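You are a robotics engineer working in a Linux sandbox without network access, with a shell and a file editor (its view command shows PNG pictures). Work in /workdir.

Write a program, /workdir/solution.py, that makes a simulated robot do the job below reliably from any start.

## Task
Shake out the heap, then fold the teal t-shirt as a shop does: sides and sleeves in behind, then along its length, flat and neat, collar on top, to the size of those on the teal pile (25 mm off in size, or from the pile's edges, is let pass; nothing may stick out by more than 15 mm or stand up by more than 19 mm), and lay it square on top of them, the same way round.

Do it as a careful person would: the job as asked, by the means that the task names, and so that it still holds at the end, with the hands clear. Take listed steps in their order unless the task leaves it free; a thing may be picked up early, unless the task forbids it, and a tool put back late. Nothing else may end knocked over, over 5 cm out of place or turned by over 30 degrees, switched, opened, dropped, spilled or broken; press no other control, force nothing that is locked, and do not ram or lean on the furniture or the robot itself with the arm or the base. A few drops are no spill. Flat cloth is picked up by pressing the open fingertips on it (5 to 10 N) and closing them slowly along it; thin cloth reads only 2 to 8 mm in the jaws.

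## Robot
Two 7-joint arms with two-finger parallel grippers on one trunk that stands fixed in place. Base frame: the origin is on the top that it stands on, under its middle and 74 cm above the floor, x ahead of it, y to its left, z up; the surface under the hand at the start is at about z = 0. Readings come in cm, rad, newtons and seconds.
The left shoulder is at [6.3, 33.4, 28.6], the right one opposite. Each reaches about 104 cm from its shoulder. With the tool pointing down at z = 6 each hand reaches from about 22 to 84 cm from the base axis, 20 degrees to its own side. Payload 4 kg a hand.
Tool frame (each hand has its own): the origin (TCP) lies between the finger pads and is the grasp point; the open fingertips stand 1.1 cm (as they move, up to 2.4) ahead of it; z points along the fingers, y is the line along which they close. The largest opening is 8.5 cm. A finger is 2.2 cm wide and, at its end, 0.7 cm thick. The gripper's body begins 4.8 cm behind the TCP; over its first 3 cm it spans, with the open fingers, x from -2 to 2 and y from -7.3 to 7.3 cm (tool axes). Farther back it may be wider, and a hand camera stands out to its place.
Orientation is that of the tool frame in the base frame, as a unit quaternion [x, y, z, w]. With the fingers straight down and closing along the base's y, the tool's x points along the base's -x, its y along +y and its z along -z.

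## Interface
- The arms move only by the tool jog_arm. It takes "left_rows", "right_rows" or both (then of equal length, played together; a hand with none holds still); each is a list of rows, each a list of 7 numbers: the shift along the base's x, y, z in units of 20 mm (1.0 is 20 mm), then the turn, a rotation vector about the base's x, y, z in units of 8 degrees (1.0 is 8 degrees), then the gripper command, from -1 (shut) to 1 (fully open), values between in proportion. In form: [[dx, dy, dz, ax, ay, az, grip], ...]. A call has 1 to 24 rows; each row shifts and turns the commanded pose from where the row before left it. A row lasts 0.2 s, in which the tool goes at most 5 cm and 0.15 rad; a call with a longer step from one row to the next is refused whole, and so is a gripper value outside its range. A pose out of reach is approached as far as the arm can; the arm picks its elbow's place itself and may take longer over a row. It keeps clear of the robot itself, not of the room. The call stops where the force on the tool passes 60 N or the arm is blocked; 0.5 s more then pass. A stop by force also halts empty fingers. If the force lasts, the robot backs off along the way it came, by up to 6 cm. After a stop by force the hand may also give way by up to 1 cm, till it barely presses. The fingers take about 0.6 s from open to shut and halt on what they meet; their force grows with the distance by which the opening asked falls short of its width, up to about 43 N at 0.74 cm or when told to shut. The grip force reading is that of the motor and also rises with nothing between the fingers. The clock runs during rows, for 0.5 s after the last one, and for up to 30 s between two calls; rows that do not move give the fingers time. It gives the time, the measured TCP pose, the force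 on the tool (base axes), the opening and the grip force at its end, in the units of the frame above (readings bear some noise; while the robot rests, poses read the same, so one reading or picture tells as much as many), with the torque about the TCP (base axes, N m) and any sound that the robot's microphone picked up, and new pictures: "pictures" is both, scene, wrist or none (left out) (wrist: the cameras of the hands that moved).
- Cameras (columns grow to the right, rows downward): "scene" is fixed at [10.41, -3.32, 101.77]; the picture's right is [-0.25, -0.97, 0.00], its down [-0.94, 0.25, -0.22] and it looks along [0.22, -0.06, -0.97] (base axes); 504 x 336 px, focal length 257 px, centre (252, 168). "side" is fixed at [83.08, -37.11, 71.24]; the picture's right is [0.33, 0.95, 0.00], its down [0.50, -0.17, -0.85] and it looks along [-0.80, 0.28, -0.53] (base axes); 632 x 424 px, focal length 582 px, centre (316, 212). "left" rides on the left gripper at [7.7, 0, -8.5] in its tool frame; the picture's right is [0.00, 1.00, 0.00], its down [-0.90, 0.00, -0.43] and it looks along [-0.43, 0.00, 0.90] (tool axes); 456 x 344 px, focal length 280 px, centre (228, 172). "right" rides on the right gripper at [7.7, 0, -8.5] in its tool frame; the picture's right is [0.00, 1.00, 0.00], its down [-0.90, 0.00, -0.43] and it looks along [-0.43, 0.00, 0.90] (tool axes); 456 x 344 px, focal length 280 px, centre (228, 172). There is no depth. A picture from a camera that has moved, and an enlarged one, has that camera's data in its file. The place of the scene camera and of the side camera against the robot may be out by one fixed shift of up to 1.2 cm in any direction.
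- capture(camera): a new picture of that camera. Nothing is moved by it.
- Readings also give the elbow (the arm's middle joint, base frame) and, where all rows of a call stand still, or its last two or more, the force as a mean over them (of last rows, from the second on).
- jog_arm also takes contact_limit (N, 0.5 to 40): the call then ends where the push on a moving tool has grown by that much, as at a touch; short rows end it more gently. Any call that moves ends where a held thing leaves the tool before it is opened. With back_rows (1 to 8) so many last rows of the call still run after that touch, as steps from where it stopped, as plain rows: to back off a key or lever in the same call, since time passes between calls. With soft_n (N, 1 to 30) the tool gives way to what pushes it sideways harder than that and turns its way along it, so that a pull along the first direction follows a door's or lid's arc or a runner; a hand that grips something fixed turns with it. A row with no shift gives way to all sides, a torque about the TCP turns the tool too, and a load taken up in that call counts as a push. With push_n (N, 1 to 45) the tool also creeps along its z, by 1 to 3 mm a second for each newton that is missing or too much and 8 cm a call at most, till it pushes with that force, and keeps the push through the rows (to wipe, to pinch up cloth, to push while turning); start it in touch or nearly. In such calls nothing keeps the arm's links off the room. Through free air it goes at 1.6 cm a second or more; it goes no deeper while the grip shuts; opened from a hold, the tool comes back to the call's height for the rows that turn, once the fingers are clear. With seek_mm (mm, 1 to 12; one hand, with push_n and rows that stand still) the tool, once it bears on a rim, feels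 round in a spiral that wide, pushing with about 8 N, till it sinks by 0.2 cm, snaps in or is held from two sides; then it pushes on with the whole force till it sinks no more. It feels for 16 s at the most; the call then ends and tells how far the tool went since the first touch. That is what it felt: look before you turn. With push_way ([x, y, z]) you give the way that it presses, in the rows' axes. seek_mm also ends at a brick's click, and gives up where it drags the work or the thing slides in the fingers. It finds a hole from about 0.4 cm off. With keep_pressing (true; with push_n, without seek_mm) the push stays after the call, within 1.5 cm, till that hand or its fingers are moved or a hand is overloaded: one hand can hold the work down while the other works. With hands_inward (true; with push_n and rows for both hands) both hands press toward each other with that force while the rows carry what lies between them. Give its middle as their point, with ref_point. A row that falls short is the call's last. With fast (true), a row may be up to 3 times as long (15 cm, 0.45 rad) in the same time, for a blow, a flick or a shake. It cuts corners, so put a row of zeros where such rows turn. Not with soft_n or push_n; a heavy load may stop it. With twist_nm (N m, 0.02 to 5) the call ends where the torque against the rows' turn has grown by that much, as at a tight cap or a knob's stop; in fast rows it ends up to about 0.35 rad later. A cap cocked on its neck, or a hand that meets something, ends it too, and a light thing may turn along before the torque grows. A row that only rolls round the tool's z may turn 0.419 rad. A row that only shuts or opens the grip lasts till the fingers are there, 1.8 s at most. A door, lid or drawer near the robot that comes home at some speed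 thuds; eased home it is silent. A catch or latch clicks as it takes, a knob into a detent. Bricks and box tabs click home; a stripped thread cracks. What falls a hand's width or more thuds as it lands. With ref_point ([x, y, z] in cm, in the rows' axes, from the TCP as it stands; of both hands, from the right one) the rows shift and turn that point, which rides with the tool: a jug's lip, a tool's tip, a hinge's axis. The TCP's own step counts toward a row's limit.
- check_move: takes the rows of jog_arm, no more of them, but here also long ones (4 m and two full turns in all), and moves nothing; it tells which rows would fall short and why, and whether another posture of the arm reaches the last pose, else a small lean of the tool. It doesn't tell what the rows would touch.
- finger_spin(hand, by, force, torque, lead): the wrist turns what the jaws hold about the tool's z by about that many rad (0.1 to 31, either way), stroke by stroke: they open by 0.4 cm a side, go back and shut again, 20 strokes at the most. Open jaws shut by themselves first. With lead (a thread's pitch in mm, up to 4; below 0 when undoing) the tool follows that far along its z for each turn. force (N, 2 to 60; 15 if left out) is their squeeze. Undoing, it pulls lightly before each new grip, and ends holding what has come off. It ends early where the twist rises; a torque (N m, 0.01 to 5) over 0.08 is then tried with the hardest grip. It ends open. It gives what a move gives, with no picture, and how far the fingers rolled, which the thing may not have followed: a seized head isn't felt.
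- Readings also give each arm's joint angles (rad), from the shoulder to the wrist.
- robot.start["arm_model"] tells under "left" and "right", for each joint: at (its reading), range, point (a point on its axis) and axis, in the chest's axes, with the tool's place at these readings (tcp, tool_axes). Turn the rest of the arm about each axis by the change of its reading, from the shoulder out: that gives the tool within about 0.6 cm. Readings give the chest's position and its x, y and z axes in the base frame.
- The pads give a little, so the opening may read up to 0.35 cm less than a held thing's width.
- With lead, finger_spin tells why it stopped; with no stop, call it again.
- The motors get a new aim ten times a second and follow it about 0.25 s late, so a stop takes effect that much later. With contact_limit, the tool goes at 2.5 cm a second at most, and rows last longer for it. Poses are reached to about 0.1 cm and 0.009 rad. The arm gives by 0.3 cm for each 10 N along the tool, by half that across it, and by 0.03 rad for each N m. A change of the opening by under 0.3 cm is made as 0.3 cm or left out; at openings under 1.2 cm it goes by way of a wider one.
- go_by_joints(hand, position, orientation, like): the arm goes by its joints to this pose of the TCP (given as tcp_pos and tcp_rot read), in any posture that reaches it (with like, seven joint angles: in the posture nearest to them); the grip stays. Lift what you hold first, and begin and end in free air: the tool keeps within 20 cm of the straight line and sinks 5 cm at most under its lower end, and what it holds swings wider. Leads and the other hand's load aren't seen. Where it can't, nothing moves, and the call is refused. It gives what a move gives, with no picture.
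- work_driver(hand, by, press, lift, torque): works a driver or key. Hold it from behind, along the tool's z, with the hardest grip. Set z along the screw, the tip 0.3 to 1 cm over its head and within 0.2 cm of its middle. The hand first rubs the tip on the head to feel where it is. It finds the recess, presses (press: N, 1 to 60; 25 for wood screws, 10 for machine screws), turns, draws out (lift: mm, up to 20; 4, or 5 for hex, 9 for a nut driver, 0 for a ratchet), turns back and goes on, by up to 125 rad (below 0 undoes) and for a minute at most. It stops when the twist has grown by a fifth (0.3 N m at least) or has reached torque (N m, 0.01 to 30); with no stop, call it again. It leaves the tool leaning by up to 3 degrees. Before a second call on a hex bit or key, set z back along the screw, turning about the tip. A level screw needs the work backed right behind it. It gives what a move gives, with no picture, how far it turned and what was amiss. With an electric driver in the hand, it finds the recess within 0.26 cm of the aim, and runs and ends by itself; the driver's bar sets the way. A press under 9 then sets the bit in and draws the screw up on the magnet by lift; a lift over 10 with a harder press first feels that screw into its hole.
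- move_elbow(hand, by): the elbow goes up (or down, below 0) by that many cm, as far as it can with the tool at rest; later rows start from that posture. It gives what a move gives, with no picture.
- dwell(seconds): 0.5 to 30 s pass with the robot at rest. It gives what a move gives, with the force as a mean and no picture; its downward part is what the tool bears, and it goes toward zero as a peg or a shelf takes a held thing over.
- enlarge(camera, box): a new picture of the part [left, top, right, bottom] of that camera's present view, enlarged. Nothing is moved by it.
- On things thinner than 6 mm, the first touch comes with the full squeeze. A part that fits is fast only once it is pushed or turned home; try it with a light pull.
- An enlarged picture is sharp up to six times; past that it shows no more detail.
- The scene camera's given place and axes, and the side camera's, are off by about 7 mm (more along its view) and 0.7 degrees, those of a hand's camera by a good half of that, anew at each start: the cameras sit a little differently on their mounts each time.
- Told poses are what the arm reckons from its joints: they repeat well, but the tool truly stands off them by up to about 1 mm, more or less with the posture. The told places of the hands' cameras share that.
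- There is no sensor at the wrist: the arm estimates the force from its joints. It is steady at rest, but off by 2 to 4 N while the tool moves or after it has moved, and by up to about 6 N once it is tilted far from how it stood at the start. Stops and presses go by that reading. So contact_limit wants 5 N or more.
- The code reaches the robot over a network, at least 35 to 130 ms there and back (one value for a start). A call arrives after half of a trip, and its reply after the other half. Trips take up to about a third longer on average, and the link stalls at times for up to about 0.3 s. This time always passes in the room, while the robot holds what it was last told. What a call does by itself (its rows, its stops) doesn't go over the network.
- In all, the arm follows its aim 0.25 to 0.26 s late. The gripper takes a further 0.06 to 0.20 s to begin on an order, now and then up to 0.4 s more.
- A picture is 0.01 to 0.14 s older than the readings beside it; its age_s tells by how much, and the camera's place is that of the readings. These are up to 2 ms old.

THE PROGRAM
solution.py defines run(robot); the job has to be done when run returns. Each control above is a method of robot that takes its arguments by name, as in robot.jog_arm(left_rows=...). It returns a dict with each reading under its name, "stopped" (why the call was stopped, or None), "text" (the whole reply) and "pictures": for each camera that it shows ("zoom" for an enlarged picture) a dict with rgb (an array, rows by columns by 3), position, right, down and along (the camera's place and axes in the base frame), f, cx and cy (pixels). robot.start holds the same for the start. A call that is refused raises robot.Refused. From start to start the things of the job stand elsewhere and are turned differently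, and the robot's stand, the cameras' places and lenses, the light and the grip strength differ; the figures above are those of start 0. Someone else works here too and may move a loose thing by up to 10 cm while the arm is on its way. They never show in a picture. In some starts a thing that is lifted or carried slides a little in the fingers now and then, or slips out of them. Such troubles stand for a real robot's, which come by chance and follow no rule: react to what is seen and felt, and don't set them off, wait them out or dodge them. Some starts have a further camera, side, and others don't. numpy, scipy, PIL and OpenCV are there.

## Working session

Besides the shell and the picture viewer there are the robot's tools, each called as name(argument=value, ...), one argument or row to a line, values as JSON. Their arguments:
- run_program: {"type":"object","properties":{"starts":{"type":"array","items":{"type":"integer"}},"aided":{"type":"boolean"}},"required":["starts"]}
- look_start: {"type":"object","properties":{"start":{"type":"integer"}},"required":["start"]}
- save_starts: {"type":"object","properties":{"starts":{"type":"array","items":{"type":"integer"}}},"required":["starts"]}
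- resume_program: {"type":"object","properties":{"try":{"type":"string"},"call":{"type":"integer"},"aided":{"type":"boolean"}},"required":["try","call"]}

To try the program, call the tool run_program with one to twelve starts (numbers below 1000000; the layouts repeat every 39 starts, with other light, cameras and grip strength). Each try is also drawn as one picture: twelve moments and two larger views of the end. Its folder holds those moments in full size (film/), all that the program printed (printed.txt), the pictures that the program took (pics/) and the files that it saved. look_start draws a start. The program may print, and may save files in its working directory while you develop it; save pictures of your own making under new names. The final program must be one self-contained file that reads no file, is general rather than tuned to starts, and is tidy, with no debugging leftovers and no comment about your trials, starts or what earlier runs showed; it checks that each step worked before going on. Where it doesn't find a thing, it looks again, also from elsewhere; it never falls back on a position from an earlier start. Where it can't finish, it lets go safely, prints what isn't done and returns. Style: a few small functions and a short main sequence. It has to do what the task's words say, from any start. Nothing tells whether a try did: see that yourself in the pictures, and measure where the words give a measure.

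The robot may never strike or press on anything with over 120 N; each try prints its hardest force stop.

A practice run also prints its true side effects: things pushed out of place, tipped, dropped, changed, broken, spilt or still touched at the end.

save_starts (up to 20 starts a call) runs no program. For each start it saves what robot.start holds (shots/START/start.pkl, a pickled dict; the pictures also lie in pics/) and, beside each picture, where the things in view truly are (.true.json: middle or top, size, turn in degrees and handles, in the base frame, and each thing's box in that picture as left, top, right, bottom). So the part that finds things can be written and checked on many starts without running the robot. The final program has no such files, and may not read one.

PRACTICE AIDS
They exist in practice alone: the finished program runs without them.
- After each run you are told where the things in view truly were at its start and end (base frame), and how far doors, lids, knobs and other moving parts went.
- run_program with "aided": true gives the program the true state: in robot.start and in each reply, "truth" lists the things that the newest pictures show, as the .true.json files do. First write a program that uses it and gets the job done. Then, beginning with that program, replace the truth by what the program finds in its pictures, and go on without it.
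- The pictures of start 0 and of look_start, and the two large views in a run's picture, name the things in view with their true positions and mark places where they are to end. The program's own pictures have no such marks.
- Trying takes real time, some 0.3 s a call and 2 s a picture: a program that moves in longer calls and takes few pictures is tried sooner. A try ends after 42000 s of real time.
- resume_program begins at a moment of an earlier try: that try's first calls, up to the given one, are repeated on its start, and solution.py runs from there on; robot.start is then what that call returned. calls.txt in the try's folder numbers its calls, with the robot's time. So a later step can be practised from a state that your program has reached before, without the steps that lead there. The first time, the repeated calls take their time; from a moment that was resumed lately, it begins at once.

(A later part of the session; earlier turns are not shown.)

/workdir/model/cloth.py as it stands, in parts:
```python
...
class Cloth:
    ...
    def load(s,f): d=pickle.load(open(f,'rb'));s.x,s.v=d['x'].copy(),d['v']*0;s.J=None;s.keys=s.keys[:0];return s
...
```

```bash
cd /workdir/runs; cat 008_start13/log.txt | cut -c1-230
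```

```text
start 13 {'xmax': 20, 'width': 27.5, 'ridge': 5.0, 'lean': 25, 'kind': 'V', 'half': 0, 'u0': 6, 'cam': 0, 'pitch': 35, 'opening': 5.0, 'spread': 0, 'post': 'pat'}
1 go t=9.0 real=5 | [54.33, -2.36, 28.39] F[0.1, 0.0, 0.0] w8.52/0.1 | [44.99, -50.03, 44.97] F[-0.1, 0.0, -0.5] w8.52/0.0 
2 go t=17.0 real=10 | [44.0, 11.97, 48.02] F[0.8, 2.1, 1.5] w8.52/0.0 | [44.99, -50.03, 44.97] F[-0.1, 0.1, -0.6] w8.52/0.1 
3 find_pile/look/move t=18.4 real=11 | [41.06, 6.34, 51.78] F[-0.1, 1.9, 0.7] w8.52/0.0 | [45.0, -50.03, 44.96] F[-0.2, 0.2, -0.5] w8.52/0.1 
4 PIC find_pile-look_left [[54.0, -38.2, 0.3], [51.4, -27.8, 0.2], [65.8, -36.9, 1.2], [47.3, -35.7, 0.1]] neck [56.4, -17.9, 0.5] open 0.12 top 14.4 box [[46.2, -37.8, 0.3], [67.7, -35.4, 0.7], [60.4, -18.0, 1.0], [45.7, -22.5, 6
5 find_pile/look/move t=20.3 real=13 | [50.41, 24.19, 47.57] F[1.5, 0.6, 2.3] w8.52/0.1 | [44.99, -50.02, 44.98] F[0.0, 0.1, -0.5] w8.52/0.0 
6 PIC find_pile-look_left [[54.0, -38.2, 0.3], [51.4, -27.8, 0.2], [65.8, -36.9, 1.2], [47.3, -35.7, 0.1]] neck [56.4, -17.9, 0.5] open 0.12 top 14.4 box [[46.2, -37.8, 0.3], [67.7, -35.4, 0.7], [60.4, -18.0, 1.0], [45.7, -22.5, 6
## pile pile={middle=[49.6, 22.2, 0.0] heading=6.34 length=36.11 width=28.92 top=3.2 far=72.0 collar_y=-0.8}
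## true [([49.8, 22.4, 2.9], 97.0)]
7 lift_heap/overview/move t=22.6 real=15 | [38.08, 28.11, 41.98] F[0.4, 0.8, 2.0] w8.52/0.0 | [39.98, -33.84, 45.06] F[0.2, -0.6, -0.2] w8.52/0.0 
8 lift_heap/overview/look/move t=24.7 real=16 | [38.07, 28.11, 41.99] F[0.1, 0.0, 2.8] w8.52/0.1 | [34.57, -33.71, 62.02] F[-0.9, -1.4, -1.5] w8.52/0.1 
9 PIC lift_heap-overview_right [[54.0, -38.2, 0.3], [51.4, -27.8, 0.2], [65.8, -36.9, 1.2], [47.3, -35.7, 0.1]] neck [56.4, -17.9, 0.5] open 0.12 top 14.4 box [[46.2, -37.8, 0.3], [67.7, -35.4, 0.7], [60.4, -18.0, 1.0], [45.7, -22
10 lift_heap/overview/move t=27.4 real=18 | [38.07, 28.11, 41.98] F[0.2, 0.0, 2.8] w8.52/0.0 | [41.91, -36.09, 40.09] F[0.1, 0.2, 1.5] w8.52/0.0 
11 lift_heap/find_tip/look/move t=29.1 real=19 | [38.07, 28.11, 41.99] F[0.2, 0.2, 3.0] w8.52/0.0 | [51.35, -28.74, 44.24] F[-1.0, -1.1, -1.4] w8.52/0.1 
12 PIC lift_heap-find_tip_right [[54.0, -38.2, 0.3], [51.4, -27.8, 0.2], [65.8, -36.9, 1.2], [47.3, -35.7, 0.1]] neck [56.4, -17.9, 0.5] open 0.12 top 14.4 box [[46.2, -37.8, 0.3], [67.7, -35.4, 0.7], [60.4, -18.0, 1.0], [45.7, -2
13 lift_heap/pinch/move t=31.8 real=22 | [38.07, 28.11, 41.99] F[0.2, 0.3, 2.9] w8.52/0.0 | [64.57, -34.19, 9.75] F[0.6, 0.1, -0.4] w5.0/0.0 
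14 lift_heap/pinch/move t=33.0 real=28 | [38.07, 28.11, 41.99] F[0.1, -0.1, 2.8] w8.52/0.1 | [64.56, -34.14, 2.93] F[-0.7, 0.1, 0.4] w5.04/0.1 
15 lift_heap/pinch t=35.8 real=86 | [38.06, 28.11, 41.99] F[0.1, 0.1, 2.6] w8.52/0.1 | [64.83, -34.05, 2.81] F[-0.3, 1.9, 8.1] w0.52/35.6 
16 lift_heap/pinch/set_grip t=36.8 real=111 | [38.07, 28.11, 41.99] F[0.3, 0.1, 2.8] w8.52/0.1 | [64.83, -34.05, 2.81] F[-0.4, 1.9, 8.1] w0.52/36.3 
17 lift_heap/move t=40.4 real=200 | [38.07, 28.11, 41.99] F[0.2, 0.0, 2.7] w8.52/0.1 | [32.76, 4.01, 3.56] F[0.3, -0.2, 1.2] w0.52/36.2 
18 lift_heap/release/set_grip t=41.7 real=226 | [38.07, 28.11, 41.99] F[0.2, 0.3, 2.8] w8.52/0.2 | [32.74, 3.87, 3.42] F[-0.4, 0.0, 0.1] w3.52/0.2 
19 lift_heap/release/move t=43.3 real=251 | [38.07, 28.11, 41.99] F[0.2, 0.2, 2.9] w8.52/0.1 | [32.79, 3.91, 9.48] F[-0.8, 0.2, -0.2] w3.52/0.1 
20 lift_heap/release/move t=45.2 real=253 | [38.07, 28.11, 41.99] F[0.3, 0.0, 2.7] w8.52/0.0 | [32.79, 3.84, 19.31] F[0.0, 0.2, -1.1] w3.52/0.1 
21 lift_heap/overview/move t=48.0 real=255 | [37.98, 28.12, 42.09] F[1.5, 0.3, 0.1] w8.52/0.0 | [39.92, -33.82, 45.06] F[-0.7, 0.6, 0.1] w8.52/0.0 
22 lift_heap/overview/look/move t=49.4 real=256 | [38.0, 28.23, 42.05] F[0.6, 0.2, -0.3] w8.52/0.1 | [34.43, -33.71, 62.11] F[-0.9, 0.0, -1.8] w8.52/0.1 
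23 PIC lift_heap-overview_right [[53.9, -38.2, 0.3], [54.2, -25.7, 0.2], [34.6, 6.0, 1.8], [47.3, -35.7, 0.1]] neck [54.3, -10.8, 0.2] open 0.26 top 8.9 box [[41.0, -34.6, 5.3], [56.0, -38.1, 0.6], [52.5, -2.8, 0.2], [31.6, 5.9, 1
24 lift_heap/overview/move t=52.0 real=258 | [37.99, 28.23, 42.05] F[0.4, 0.4, -0.7] w8.52/0.0 | [42.02, -36.02, 40.03] F[-0.6, 0.1, -0.2] w8.52/0.1 
25 lift_heap/go t=56.3 real=261 | [37.99, 28.23, 42.06] F[0.6, 0.5, -0.4] w8.52/0.2 | [58.02, -40.02, 26.99] F[-3.5, -2.4, 1.2] w8.52/0.0 
26 lift_heap/find_tip/look/move t=59.6 real=264 | [41.33, -14.06, 44.22] F[2.2, -0.3, 0.6] w8.52/0.0 | [58.02, -39.97, 27.01] F[-3.6, -2.2, 1.2] w8.52/0.0 
27 PIC lift_heap-find_tip_left [[53.9, -38.2, 0.3], [54.2, -25.7, 0.2], [34.6, 6.0, 1.8], [47.3, -35.7, 0.1]] neck [54.3, -10.8, 0.2] open 0.26 top 8.9 box [[41.0, -34.6, 5.3], [56.0, -38.1, 0.6], [52.5, -2.8, 0.2], [31.6, 5.9, 1.
28 lift_heap/pinch/move t=62.2 real=266 | [32.63, 3.87, 9.78] F[0.7, 0.8, -0.8] w5.04/0.0 | [58.02, -39.97, 27.03] F[-3.6, -2.1, 1.3] w8.52/0.0 
29 lift_heap/pinch/move t=63.6 real=280 | [32.76, 3.78, 2.91] F[-0.9, 1.7, 3.4] w5.04/0.7 | [58.02, -39.98, 27.03] F[-3.6, -2.2, 1.3] w8.52/0.0 
30 lift_heap/pinch t=71.0 real=450 | [32.74, 3.72, 3.09] F[-0.7, -1.6, 7.4] w0.76/6.2 | [58.02, -39.97, 27.02] F[-3.6, -2.0, 1.3] w8.52/0.0 
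31 lift_heap/pinch/set_grip t=72.0 real=477 | [32.74, 3.72, 3.09] F[-0.8, -1.7, 7.3] w0.76/6.5 | [58.02, -39.97, 27.02] F[-3.6, -2.0, 1.3] w8.52/0.0 
32 lift_heap/move t=78.1 real=613 | [47.99, -6.02, 98.66] F[4.2, -0.5, 1.4] w0.44/35.5 | [58.02, -39.98, 27.01] F[-3.6, -2.0, 1.4] w8.52/0.1 
33 lift_heap/shake t=80.2 real=650 | [47.97, -6.04, 98.67] F[2.8, -0.7, 1.0] w0.44/35.8 | [58.02, -39.98, 27.03] F[-3.7, -2.2, 1.3] w8.52/0.1 
34 catch_lowest t=81.8 real=679 | [48.01, -6.02, 98.62] F[3.5, -1.1, 1.6] w0.44/36.1 | [58.02, -39.98, 27.02] F[-3.6, -2.2, 1.3] w8.52/0.1 
35 PIC catch_lowest_right [[49.7, -4.6, 25.7], [56.1, -15.0, 48.5], [48.7, -5.4, 96.1], [57.5, -8.6, 40.0]] neck [54.9, -0.3, 75.7] open 0.06 top 100.9 box [[51.7, -17.8, 47.5], [58.1, -6.8, 48.6], [54.5, 2.7, 68.6], [43.1, -12.4,
36 catch_lowest/move t=84.4 real=732 | [48.0, -6.02, 98.63] F[2.8, -1.6, 2.0] w0.44/36.0 | [46.34, -20.51, 26.88] F[-3.0, -1.6, 1.4] w8.52/0.0 
37 PIC catch_lowest_right [[49.6, -4.4, 25.7], [56.2, -14.8, 48.5], [48.7, -5.3, 96.1], [57.5, -8.4, 40.0]] neck [54.8, -0.2, 75.7] open 0.06 top 100.9 box [[50.6, -17.9, 47.1], [58.1, -6.6, 48.6], [54.3, 2.8, 68.7], [43.2, -12.5,
## tip first=[49.3, -5.8, 25.2] tip=[49.2, -5.4, 25.2]
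38 catch_lowest/move t=86.5 real=774 | [48.01, -6.02, 98.62] F[2.5, -1.9, 2.2] w0.44/36.0 | [49.35, -4.88, 27.27] F[-3.1, -1.1, 0.6] w8.52/0.1 
39 catch_lowest/set_grip t=88.5 real=815 | [48.01, -6.02, 98.62] F[2.7, -1.8, 1.9] w0.44/36.3 | [49.35, -4.92, 27.27] F[-2.9, -1.2, 0.7] w0.24/35.7 
## caught length=73.47
40 lay_diagonal/move t=92.0 real=899 | [27.94, 8.2, 54.07] F[-0.1, -0.2, 1.1] w0.44/35.7 | [27.98, -58.3, 53.97] F[-1.0, 0.5, -1.1] w0.24/35.3 
41 lay_diagonal/shake t=93.6 real=932 | [27.97, 8.17, 54.07] F[1.8, 0.5, -1.3] w0.44/36.1 | [27.98, -58.24, 53.9] F[-0.8, 1.0, -0.9] w0.24/36.0 
42 lay_diagonal/move t=97.6 real=1020 | [62.04, 8.23, 13.08] F[1.0, 1.2, 0.7] w0.44/35.9 | [61.88, -58.28, 13.17] F[-0.6, 0.4, -0.2] w0.24/35.1 
43 lay_diagonal/set_grip t=98.9 real=1049 | [62.05, 8.24, 13.07] F[1.2, 0.3, 1.4] w5.08/0.1 | [61.89, -58.28, 13.17] F[-0.3, 0.3, -0.2] w0.24/35.7 
44 lay_diagonal/move t=100.7 real=1078 | [55.95, 2.24, 30.05] F[-0.5, 1.7, 0.4] w8.48/0.2 | [61.89, -58.29, 13.18] F[-0.3, 0.3, -0.2] w0.24/35.5 
45 lay_diagonal/look/move t=102.5 real=1107 | [39.16, -14.43, 41.65] F[0.8, 0.4, 0.3] w8.48/0.0 | [61.9, -58.28, 13.17] F[-0.3, 0.3, -0.2] w0.24/35.4 
46 PIC lay_diagonal-look_left [[62.0, -60.5, 12.1], [40.4, -33.6, 0.1], [59.7, 11.3, 8.1], [28.6, -32.5, 0.1]] neck [42.0, 1.0, 0.2] open 0.46 top 15.3 box [[62.0, -60.5, 12.1], [64.1, 10.4, 3.8], [46.0, 7.9, 0.2], [27.0, -35.2, 1
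## diagonal neck=[39.8, -0.0, 0.0] heading=-45.19 score=0.82
47 spread/pinch/move t=105.2 real=1153 | [29.52, -19.45, 9.87] F[0.5, -0.1, -0.7] w5.0/0.0 | [61.89, -58.28, 13.19] F[-0.3, 0.3, -0.1] w0.24/36.1 
48 spread/pinch/move t=106.4 real=1172 | [29.48, -19.43, 2.81] F[-0.1, 2.3, 1.5] w5.0/0.1 | [61.89, -58.28, 13.18] F[-0.2, 0.3, -0.2] w0.24/35.7 
49 spread/pinch t=114.6 real=1322 | [29.76, -19.56, 2.67] F[2.6, 4.2, 8.3] w0.72/3.2 | [61.89, -58.28, 13.18] F[-0.2, 0.3, -0.2] w0.24/36.2 
50 spread/pinch/set_grip t=115.6 real=1342 | [29.75, -19.56, 2.67] F[2.7, 4.2, 8.4] w0.72/4.2 | [61.89, -58.28, 13.18] F[-0.3, 0.3, -0.3] w0.24/35.6 
51 spread/move t=119.7 real=1413 | [41.85, -9.18, 58.55] F[0.7, -0.3, 0.9] w0.32/33.7 | [42.09, -63.34, 60.39] F[0.7, 0.7, -1.0] w0.24/35.4 
52 spread/stretch t=123.4 real=1470 | [41.8, -9.29, 58.5] F[1.0, -3.0, 1.1] w0.32/33.3 | [42.1, -70.46, 60.17] F[0.1, 3.5, -1.5] w0.24/35.7 
53 spread/move t=124.4 real=1485 | [42.03, -9.3, 58.98] F[1.9, -2.0, 0.9] w0.32/33.3 | [41.98, -69.49, 60.56] F[-1.2, 3.1, -3.0] w0.24/35.5 
54 spread/shake t=127.7 real=1533 | [42.03, -9.3, 58.99] F[0.7, -3.0, 1.6] w0.32/33.3 | [41.98, -69.48, 60.57] F[-1.1, 3.2, -2.0] w0.24/36.3 
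55 spread/move t=133.1 real=1620 | [51.49, -9.25, 13.27] F[2.0, 0.6, 1.3] w0.32/32.7 | [51.41, -69.46, 14.73] F[-0.5, 2.3, 0.2] w0.24/36.0 
56 spread/move t=135.3 real=1661 | [20.0, -9.24, 3.63] F[1.3, -1.2, 1.1] w0.32/33.1 | [19.85, -69.49, 4.96] F[-0.8, 1.7, -0.5] w0.24/35.2 
57 spread/release/set_grip t=136.5 real=1676 | [20.0, -9.24, 3.5] F[0.6, 0.0, -0.5] w3.52/0.0 | [19.92, -69.5, 5.03] F[-0.9, 0.1, 0.0] w3.56/0.0 
58 spread/release/move t=138.1 real=1687 | [20.02, -9.16, 9.57] F[1.3, 2.4, -0.1] w3.52/0.0 | [19.91, -69.47, 11.02] F[0.3, 0.1, -1.3] w3.56/0.0 
59 spread/release/move t=139.5 real=1689 | [19.97, -9.31, 19.51] F[1.5, 0.6, 0.7] w3.52/0.1 | [19.94, -69.58, 21.09] F[-0.3, -0.4, -1.7] w3.56/0.1 
60 spread/overview/move t=142.8 real=1691 | [37.97, 28.24, 41.91] F[0.2, 0.4, 1.0] w8.52/0.1 | [39.93, -33.76, 44.94] F[0.9, -0.4, 0.0] w8.52/0.1 
61 spread/overview/look/move t=144.5 real=1692 | [37.94, 28.21, 41.93] F[0.0, 0.4, 1.7] w8.52/0.1 | [34.41, -33.81, 62.07] F[-1.0, -0.4, -1.2] w8.52/0.1 
62 PIC spread-overview_right [[18.5, -69.0, 0.2], [60.0, -70.6, 1.7], [75.3, -19.1, -1.6], [28.6, -15.6, 0.1]] neck [41.9, -3.8, 0.2] open 0.9 top 2.9 box [[60.1, -70.6, 0.6], [73.1, -16.5, -0.2], [20.8, -7.1, 1.1], [16.5, -68.3, 
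63 spread/overview/move t=146.4 real=1694 | [37.93, 28.22, 41.94] F[0.1, 0.1, 1.1] w8.52/0.1 | [42.15, -35.9, 39.96] F[0.3, -0.8, 0.3] w8.52/0.1 
## flat neck=[41.8, -4.0, 0.0] heading=-91.79 score=0.89 far=[62.0, -61.8, 0.0] shoulder=[55.4, -8.2, 0.0] hem=[52.4, -67.0, 0.0] yellow=62.1
64 fold_sides/pinch/move t=150.3 real=1697 | [55.43, -8.17, 9.93] F[1.5, 0.5, 0.8] w5.04/0.1 | [52.45, -67.0, 9.9] F[0.4, 1.2, -0.5] w5.04/0.0 
65 fold_sides/pinch/move t=152.3 real=1711 | [55.34, -8.37, 2.83] F[0.8, 1.5, -0.1] w5.04/0.0 | [52.4, -67.08, 2.84] F[-0.2, 0.3, 0.8] w5.04/0.1 
66 fold_sides/pinch t=156.1 real=1767 | [55.41, -8.48, 2.66] F[1.2, 0.8, 6.1] w0.36/36.2 | [52.53, -67.1, 2.64] F[-0.2, 0.2, 7.2] w0.28/35.5 
67 fold_sides/pinch/set_grip t=157.1 real=1784 | [55.41, -8.48, 2.67] F[1.1, 0.8, 6.0] w0.36/35.7 | [52.53, -67.1, 2.64] F[-0.3, 0.2, 7.3] w0.28/35.9 
68 fold_sides/move t=160.5 real=1836 | [47.92, -6.63, 57.48] F[1.9, -1.5, 0.7] w0.36/35.9 | [47.81, -63.75, 57.53] F[0.7, 0.6, -1.4] w0.28/35.3 
69 fold_sides/stretch t=164.7 real=1893 | [47.78, -7.12, 57.43] F[2.3, -4.4, -0.3] w0.36/35.9 | [47.92, -71.35, 57.42] F[-0.8, 5.1, -1.5] w0.28/35.8 STOP stopped in row 8 (right hand): the force on the tool changed by as much as w
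70 fold_sides/move t=165.6 real=1903 | [48.06, -6.7, 58.0] F[2.9, -0.7, -1.5] w0.36/35.6 | [47.97, -70.34, 58.07] F[-0.5, 4.2, -2.1] w0.28/35.6 
71 fold_sides/shake t=167.5 real=1926 | [48.03, -6.74, 57.96] F[2.0, -4.5, -0.1] w0.36/35.8 | [47.95, -70.44, 58.05] F[-1.0, 4.7, -1.1] w0.28/36.5 
72 fold_sides/move t=173.1 real=2011 | [41.67, -6.67, 26.49] F[2.5, -3.0, -0.3] w0.32/35.5 | [41.83, -70.25, 26.3] F[0.5, 3.6, -0.4] w0.28/36.5 
73 fold_sides/move t=174.7 real=2033 | [19.93, -6.7, 26.08] F[0.1, -0.9, -0.3] w0.32/34.8 | [19.94, -70.32, 25.94] F[0.4, 4.4, 0.5] w0.28/36.0 
74 PIC dragged_scene [[40.6, -69.8, 0.9], [22.4, -71.6, 17.3], [24.4, -17.7, 5.5], [49.8, -17.0, 1.2]] neck [20.3, -4.1, 11.0] open 0.44 top 24.9 box [[19.3, -72.6, 23.8], [40.6, -69.8, 0.9], [49.8, -17.0, 1.2], [18.6, -1.3, 18.5]
75 PIC dragged_side [[40.6, -69.8, 0.9], [22.4, -71.6, 17.2], [25.0, -17.7, 5.7], [49.8, -17.0, 1.2]] neck [20.7, -4.0, 11.1] open 0.44 top 24.9 box [[19.3, -72.6, 23.8], [40.6, -69.8, 0.9], [49.8, -17.0, 1.2], [18.9, -1.2, 18.5]]
76 fold_sides/move t=179.1 real=2090 | [53.32, -6.88, 3.68] F[1.1, -1.2, 1.5] w0.32/34.6 | [53.51, -70.33, 3.6] F[0.6, 4.6, 0.4] w0.28/36.1 
77 PIC folded_scene [[41.7, -69.8, 0.2], [49.0, -71.9, 0.2], [38.6, -17.8, 0.5], [50.0, -16.9, 0.1]] neck [40.5, -3.8, 0.2] open 0.53 top 3.0 box [[28.7, -71.2, 0.9], [53.8, -72.8, 1.5], [52.8, -5.1, 2.2], [28.3, -4.4, 1.1]]
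78 PIC folded_side [[41.7, -69.8, 0.2], [49.0, -71.9, 0.2], [38.6, -17.8, 0.5], [50.0, -16.9, 0.1]] neck [40.5, -3.8, 0.2] open 0.53 top 3.0 box [[28.7, -71.2, 0.9], [53.8, -72.8, 1.5], [52.8, -5.1, 2.2], [28.3, -4.4, 1.1]]
79 fold_sides/release/set_grip t=180.7 real=2112 | [53.44, -6.82, 3.55] F[-0.1, 1.2, -0.7] w2.52/0.1 | [53.48, -70.46, 3.64] F[0.3, 1.1, 0.3] w2.48/0.1 
80 fold_sides/release/move t=182.8 real=2130 | [57.44, -6.79, 10.13] F[1.7, 1.1, 1.4] w2.52/0.1 | [57.46, -70.45, 10.22] F[1.5, 1.6, 0.0] w2.44/0.0 
81 fold_sides/release/move t=184.8 real=2131 | [57.44, -6.8, 19.97] F[0.8, 1.2, 1.9] w2.52/0.0 | [57.43, -70.47, 20.13] F[-0.2, 0.9, 0.1] w2.48/0.2 
82 fold_sides/overview/move t=188.5 real=2134 | [37.98, 28.18, 42.08] F[1.1, 2.4, -0.2] w8.52/0.1 | [40.07, -33.83, 44.82] F[0.7, -0.8, 0.0] w8.48/0.0 
83 fold_sides/overview/look/move t=190.3 real=2135 | [38.09, 28.13, 42.09] F[0.5, 1.5, 0.6] w8.52/0.1 | [34.4, -33.72, 62.29] F[-0.2, 0.4, -0.8] w8.52/0.2 
84 PIC fold_sides-overview_right [[41.7, -70.0, 0.2], [49.0, -71.8, 0.2], [38.7, -18.4, 0.5], [50.1, -17.9, 0.1]] neck [41.2, -4.7, 0.2] open 0.54 top 2.5 box [[28.7, -71.4, 0.8], [54.3, -72.6, 1.0], [54.3, -6.4, 1.5], [28.9, -4.7
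85 fold_sides/overview/move t=192.9 real=2138 | [38.09, 28.14, 42.09] F[0.5, 1.1, 0.6] w8.52/0.0 | [42.04, -35.91, 40.1] F[0.6, 0.8, 0.8] w8.52/0.1 
## strip neck=[41.4, -5.1, 0.0] score=0.95 off=-1.15 box={middle=[41.5, -37.7, 0.0] heading=88.29 length=69.59 width=27.82} widths=[26.5, 27.4, 28.0, 28.0, 27.7, 27.1, 26.5] mids=[-0.5, -0.2, -0.0, 0.0, 0.1, 0.1, 0.9]
86 fold_length/pinch/move t=196.4 real=2140 | [53.68, -9.35, 10.34] F[1.8, 0.5, 2.1] w5.04/0.0 | [30.2, -8.69, 10.19] F[1.1, 1.6, -1.1] w5.0/0.0 
87 fold_length/pinch/move t=198.4 real=2152 | [53.57, -9.12, 3.41] F[3.2, 0.2, 1.7] w5.04/0.1 | [30.2, -8.53, 3.31] F[-0.3, 1.3, -0.7] w5.0/0.1 
88 fold_length/pinch t=207.0 real=2307 | [53.43, -9.26, 2.65] F[-0.1, -1.0, 6.8] w0.68/4.1 | [30.4, -8.46, 2.96] F[3.0, -0.1, 6.3] w0.72/5.5 
89 fold_length/pinch/set_grip t=208.0 real=2327 | [53.43, -9.26, 2.65] F[-0.3, -0.7, 6.9] w0.68/5.5 | [30.4, -8.46, 2.96] F[3.1, -0.3, 6.1] w0.72/5.2 
90 fold_length/move t=212.9 real=2402 | [46.9, -1.37, 69.99] F[2.6, -0.2, 0.5] w0.4/35.9 | [41.01, -24.33, 70.17] F[-0.4, 0.3, -1.7] w0.32/35.3 
91 PIC up_scene [[41.6, -23.3, 6.3], [55.5, -1.9, 8.9], [49.7, -0.7, 49.7], [42.4, -24.9, 45.0]] neck [40.3, -12.5, 66.8] open 0.1 top 70.3 box [[48.0, -28.1, 8.2], [58.4, -6.2, 9.9], [44.8, 1.2, 47.0], [37.7, -24.4, 67.6]]
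92 PIC up_side [[41.2, -23.1, 6.3], [55.7, -2.5, 8.9], [49.9, -0.6, 49.7], [42.2, -25.0, 45.0]] neck [40.4, -12.5, 66.8] open 0.1 top 70.3 box [[47.8, -27.8, 8.2], [58.4, -5.3, 9.9], [45.1, 1.6, 47.1], [37.7, -24.4, 67.6]]
93 fold_length/move t=218.4 real=2471 | [39.74, 32.88, 69.08] F[1.6, -1.1, -0.2] w0.4/36.0 | [42.25, 9.41, 69.03] F[-1.5, 1.1, -0.4] w0.32/35.9 
94 PIC over_scene [[41.5, 7.3, 5.5], [45.1, 37.0, 7.1], [41.1, 34.6, 48.1], [43.4, 9.3, 44.2]] neck [37.2, 20.8, 66.1] open 0.11 top 68.9 box [[39.1, 8.7, 66.3], [49.5, 7.4, 7.3], [50.3, 36.8, 8.2], [38.8, 37.8, 45.6]]
95 PIC over_side [[41.4, 8.0, 5.5], [45.4, 37.0, 7.1], [41.2, 34.7, 48.1], [43.4, 9.6, 44.2]] neck [37.2, 20.8, 66.1] open 0.11 top 68.9 box [[49.6, 7.5, 7.3], [50.6, 36.6, 8.2], [38.9, 37.8, 45.6], [39.2, 8.7, 66.3]]
96 fold_length/move t=222.6 real=2526 | [69.83, 36.31, 37.75] F[1.1, 0.1, 1.8] w0.4/36.0 | [72.42, 12.89, 37.67] F[-1.9, 1.3, 0.4] w0.32/36.0 
97 PIC hem_scene [[41.0, 9.1, 5.0], [43.8, 36.8, 0.2], [67.4, 37.0, 16.2], [70.8, 11.2, 12.9]] neck [67.2, 23.9, 35.2] open 0.3 top 38.0 box [[42.3, 7.6, 5.2], [73.4, 8.0, 11.5], [71.9, 38.0, 29.9], [42.5, 37.9, 0.6]]
98 PIC hem_side [[41.0, 9.1, 5.0], [43.8, 36.8, 0.2], [66.6, 37.0, 16.3], [70.6, 11.2, 12.9]] neck [67.2, 23.9, 35.2] open 0.3 top 37.9 box [[42.3, 7.6, 5.2], [73.0, 8.0, 11.5], [72.1, 38.0, 29.8], [42.5, 37.9, 0.6]]
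99 fold_length/move t=227.2 real=2598 | [35.65, 32.41, 7.35] F[2.2, -2.3, 4.6] w0.4/35.7 | [38.4, 9.21, 7.47] F[0.3, 3.1, 3.8] w0.28/35.8 
100 PIC put_scene [[40.9, 8.1, 4.0], [43.8, 36.8, 0.2], [49.0, 31.0, 4.4], [52.3, 13.1, 4.9]] neck [32.5, 19.8, 6.1] open 0.32 top 8.9 box [[34.3, 7.7, 7.0], [68.1, 7.7, 5.0], [66.0, 38.6, 5.5], [31.4, 31.3, 6.1]]
101 PIC put_side [[40.9, 8.1, 4.0], [43.8, 36.8, 0.2], [49.0, 31.0, 4.4], [52.3, 13.1, 4.9]] neck [32.5, 19.8, 6.1] open 0.32 top 8.9 box [[34.3, 7.7, 7.0], [68.1, 7.7, 5.0], [66.1, 38.6, 5.5], [31.4, 31.3, 6.1]]
102 fold_length/release/set_grip t=230.2 real=2642 | [35.61, 32.37, 7.43] F[0.8, 0.2, 0.2] w2.52/0.0 | [38.4, 9.39, 7.64] F[-0.3, 0.3, 0.3] w2.48/0.1 
103 fold_length/release/move t=231.9 real=2663 | [35.4, 35.98, 13.2] F[0.8, 2.0, 0.8] w2.52/0.1 | [38.83, 5.64, 13.17] F[-0.8, 1.0, -0.8] w2.48/0.1 
104 fold_length/release/move t=233.3 real=2667 | [35.25, 35.91, 23.42] F[1.4, 0.9, -0.7] w2.52/0.1 | [38.75, 5.93, 23.64] F[1.0, 0.8, -1.5] w2.48/0.1 
105 after/inspect/move t=236.3 real=2669 | [41.97, 26.16, 34.98] F[2.1, 1.2, 0.1] w8.52/0.1 | [42.09, -24.94, 34.96] F[0.4, 1.4, -0.1] w8.52/0.1 
106 after/inspect/look/move t=237.5 real=2670 | [41.61, 22.2, 39.27] F[1.1, 2.4, 0.1] w8.52/0.1 | [42.09, -24.91, 34.95] F[-0.1, 1.2, -0.2] w8.52/0.1 
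107 PIC end0_left [[41.0, 8.1, 4.1], [43.8, 36.8, 0.2], [49.1, 31.0, 4.4], [52.4, 13.1, 4.9]] neck [31.2, 20.2, 4.1] open 0.34 top 9.1 box [[33.1, 8.3, 4.5], [68.2, 7.7, 5.0], [66.1, 38.6, 5.3], [32.0, 34.9, 4.2]]
108 after/inspect/look/move t=239.5 real=2672 | [51.87, 22.24, 40.0] F[1.4, -0.3, 0.3] w8.52/0.1 | [42.09, -24.92, 34.95] F[-0.3, 0.6, -0.5] w8.52/0.1 
109 PIC end1_left [[41.0, 8.1, 4.1], [43.8, 36.8, 0.2], [49.1, 31.0, 4.4], [52.4, 13.1, 4.9]] neck [31.2, 20.2, 4.1] open 0.34 top 9.1 box [[33.1, 8.3, 4.5], [68.2, 7.7, 5.0], [66.1, 38.6, 5.3], [32.0, 34.9, 4.2]]
110 PIC end_side [[41.0, 8.1, 4.1], [43.8, 36.8, 0.2], [49.1, 31.0, 4.4], [52.4, 13.1, 4.9]] neck [31.2, 20.2, 4.1] open 0.34 top 9.1 box [[33.1, 8.3, 4.5], [68.2, 7.7, 5.0], [66.1, 38.6, 5.3], [32.0, 34.9, 4.2]]
111 after/inspect/move t=242.9 real=2674 | [51.86, 22.23, 40.0] F[1.3, -0.5, 0.2] w8.52/0.0 | [51.61, -21.83, 25.97] F[-0.8, 1.0, 1.2] w8.52/0.1 
112 after/inspect/look/move t=245.1 real=2676 | [51.87, 22.23, 40.0] F[1.2, 0.1, 0.3] w8.52/0.1 | [51.06, -12.44, 12.16] F[-2.2, -0.7, 1.8] w8.52/0.1 
113 PIC endlow_right [[41.0, 8.1, 4.1], [43.8, 36.8, 0.2], [49.1, 31.0, 4.4], [52.4, 13.1, 4.9]] neck [31.2, 20.2, 4.1] open 0.34 top 9.1 box [[33.1, 8.3, 4.5], [68.2, 7.7, 5.0], [66.1, 38.6, 5.3], [32.0, 34.9, 4.2]]
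114 after/inspect/move t=248.1 real=2678 | [51.87, 22.23, 40.0] F[1.1, 0.3, 0.2] w8.52/0.1 | [42.07, -24.96, 35.1] F[0.5, 0.0, -0.3] w8.52/0.0 
115 after/move t=251.5 real=2680 | [37.87, 32.63, 18.07] F[1.8, 0.5, 1.6] w3.0/0.1 | [40.22, 9.41, 18.01] F[0.2, -0.3, 0.2] w3.0/0.0 
116 after/move t=252.9 real=2686 | [37.66, 32.72, 7.94] F[-1.1, 1.4, 1.1] w3.0/0.0 | [40.38, 9.51, 8.01] F[-0.2, 1.3, 1.3] w3.0/0.1 
117 after t=254.2 real=2704 | [37.62, 32.74, 7.2] F[1.3, 0.6, 2.0] w3.0/0.1 | [40.34, 9.42, 6.93] F[0.8, 0.3, 1.9] w3.0/0.1 
118 after/move t=256.0 real=2722 | [37.72, 32.72, 14.22] F[0.6, 0.7, 0.7] w3.0/0.1 | [40.38, 9.43, 13.76] F[-0.7, 0.5, 0.2] w3.0/0.0 
119 after/move t=257.4 real=2730 | [42.6, 33.21, 8.01] F[1.5, 0.7, 1.1] w3.0/0.1 | [45.23, 9.97, 8.03] F[0.2, 0.7, 2.0] w3.0/0.0 
120 after t=258.8 real=2753 | [42.62, 33.22, 7.34] F[1.4, 3.1, 3.2] w3.0/0.2 | [45.27, 9.98, 7.5] F[0.0, 0.8, 2.6] w3.04/0.6 
121 after/move t=259.8 real=2766 | [42.57, 33.23, 14.35] F[2.2, 2.1, 0.2] w3.0/0.1 | [45.22, 9.9, 14.33] F[-0.1, 0.1, -1.0] w3.0/0.0 
122 after/move t=261.0 real=2770 | [42.59, 33.23, 24.35] F[1.9, 1.7, 0.7] w3.0/0.0 | [45.23, 9.89, 24.37] F[-0.3, -0.5, -0.1] w3.0/0.1 
123 after/inspect/move t=264.1 real=2772 | [41.98, 26.19, 34.88] F[0.9, 1.4, -1.6] w8.52/0.0 | [41.97, -24.9, 34.95] F[0.3, -0.2, -0.2] w8.52/0.1 
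124 after/inspect/look/move t=265.3 real=2772 | [41.61, 22.19, 39.31] F[0.4, 2.1, 0.8] w8.52/0.2 | [41.97, -24.89, 34.94] F[0.2, -0.4, 0.0] w8.52/0.1 
125 PIC post0_left [[41.0, 8.0, 4.1], [43.8, 36.8, 0.2], [49.1, 31.0, 4.4], [52.4, 13.1, 4.8]] neck [31.2, 20.2, 4.1] open 0.34 top 9.0 box [[33.0, 8.3, 4.2], [68.1, 7.7, 5.0], [66.1, 38.6, 5.3], [32.4, 34.9, 3.2]]
126 after/inspect/look/move t=266.8 real=2774 | [52.05, 22.21, 39.98] F[1.7, 2.0, 0.6] w8.52/0.2 | [41.97, -24.9, 34.95] F[-0.1, -0.1, -0.2] w8.52/0.1 
127 PIC post1_left [[41.0, 8.0, 4.1], [43.8, 36.8, 0.2], [49.1, 31.0, 4.4], [52.4, 13.1, 4.8]] neck [31.2, 20.2, 4.1] open 0.34 top 9.0 box [[33.0, 8.3, 4.2], [68.1, 7.7, 5.0], [66.1, 38.6, 5.3], [32.4, 34.9, 3.2]]
128 PIC post_side [[41.0, 8.0, 4.1], [43.8, 36.8, 0.2], [49.1, 31.0, 4.4], [52.4, 13.1, 4.8]] neck [31.2, 20.2, 4.1] open 0.34 top 9.0 box [[33.0, 8.3, 4.2], [68.1, 7.7, 5.0], [66.1, 38.6, 5.3], [32.4, 34.9, 3.2]]
129 after/inspect/move t=270.9 real=2777 | [52.05, 22.22, 39.97] F[1.3, 1.5, 0.6] w8.52/0.1 | [51.53, -21.79, 26.07] F[0.4, -0.4, 1.9] w8.52/0.0 
130 after/inspect/look/move t=272.2 real=2778 | [52.04, 22.23, 39.98] F[0.7, 2.6, 0.1] w8.52/0.0 | [51.17, -12.49, 12.14] F[-2.1, -1.8, 1.5] w8.52/0.0 
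131 PIC postlow_right [[41.0, 8.0, 4.1], [43.8, 36.8, 0.2], [49.1, 31.0, 4.4], [52.4, 13.1, 4.8]] neck [31.2, 20.2, 4.1] open 0.34 top 9.0 box [[33.0, 8.3, 4.2], [68.1, 7.7, 5.0], [66.1, 38.6, 5.3], [32.4, 34.9, 3.2]]
132 after/inspect/move t=275.1 real=2780 | [52.06, 22.22, 39.96] F[0.5, 2.5, 0.2] w8.52/0.0 | [42.05, -25.04, 35.01] F[-1.3, 1.1, -0.6] w8.52/0.0 
```

```bash
cd /workdir; python tools/rp.py /tmp/a.png 4 0.9 raw 8 13 'fold_sides-over|up_side|over_side|hem_side|put_side|end0|end_side|endlow' ; python - <<'E'
import pickle,numpy as np
for s in (7,30,13,0):
    st=pickle.load(open(f'/workdir/shots/{s}/start.pkl','rb'))
    print(s,{k:np.round(v['position']).tolist() for k,v in st['pictures'].items()})
E
```

```text
7 {'scene': [8.0, 14.0, 93.0], 'right': [36.0, -15.0, 44.0], 'left': [34.0, 19.0, 38.0], 'side': [70.0, -1.0, 77.0]}
30 {'scene': [11.0, 1.0, 91.0], 'right': [33.0, -21.0, 45.0], 'left': [36.0, 13.0, 39.0], 'side': [72.0, 2.0, 75.0]}
13 {'scene': [48.0, -25.0, 93.0], 'right': [43.0, -52.0, 39.0], 'left': [47.0, -2.0, 37.0], 'side': [9.0, -67.0, 71.0]}
0 {'scene': [10.0, -3.0, 102.0], 'right': [35.0, -46.0, 46.0], 'left': [38.0, 3.0, 47.0], 'side': [83.0, -37.0, 71.0]}
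```

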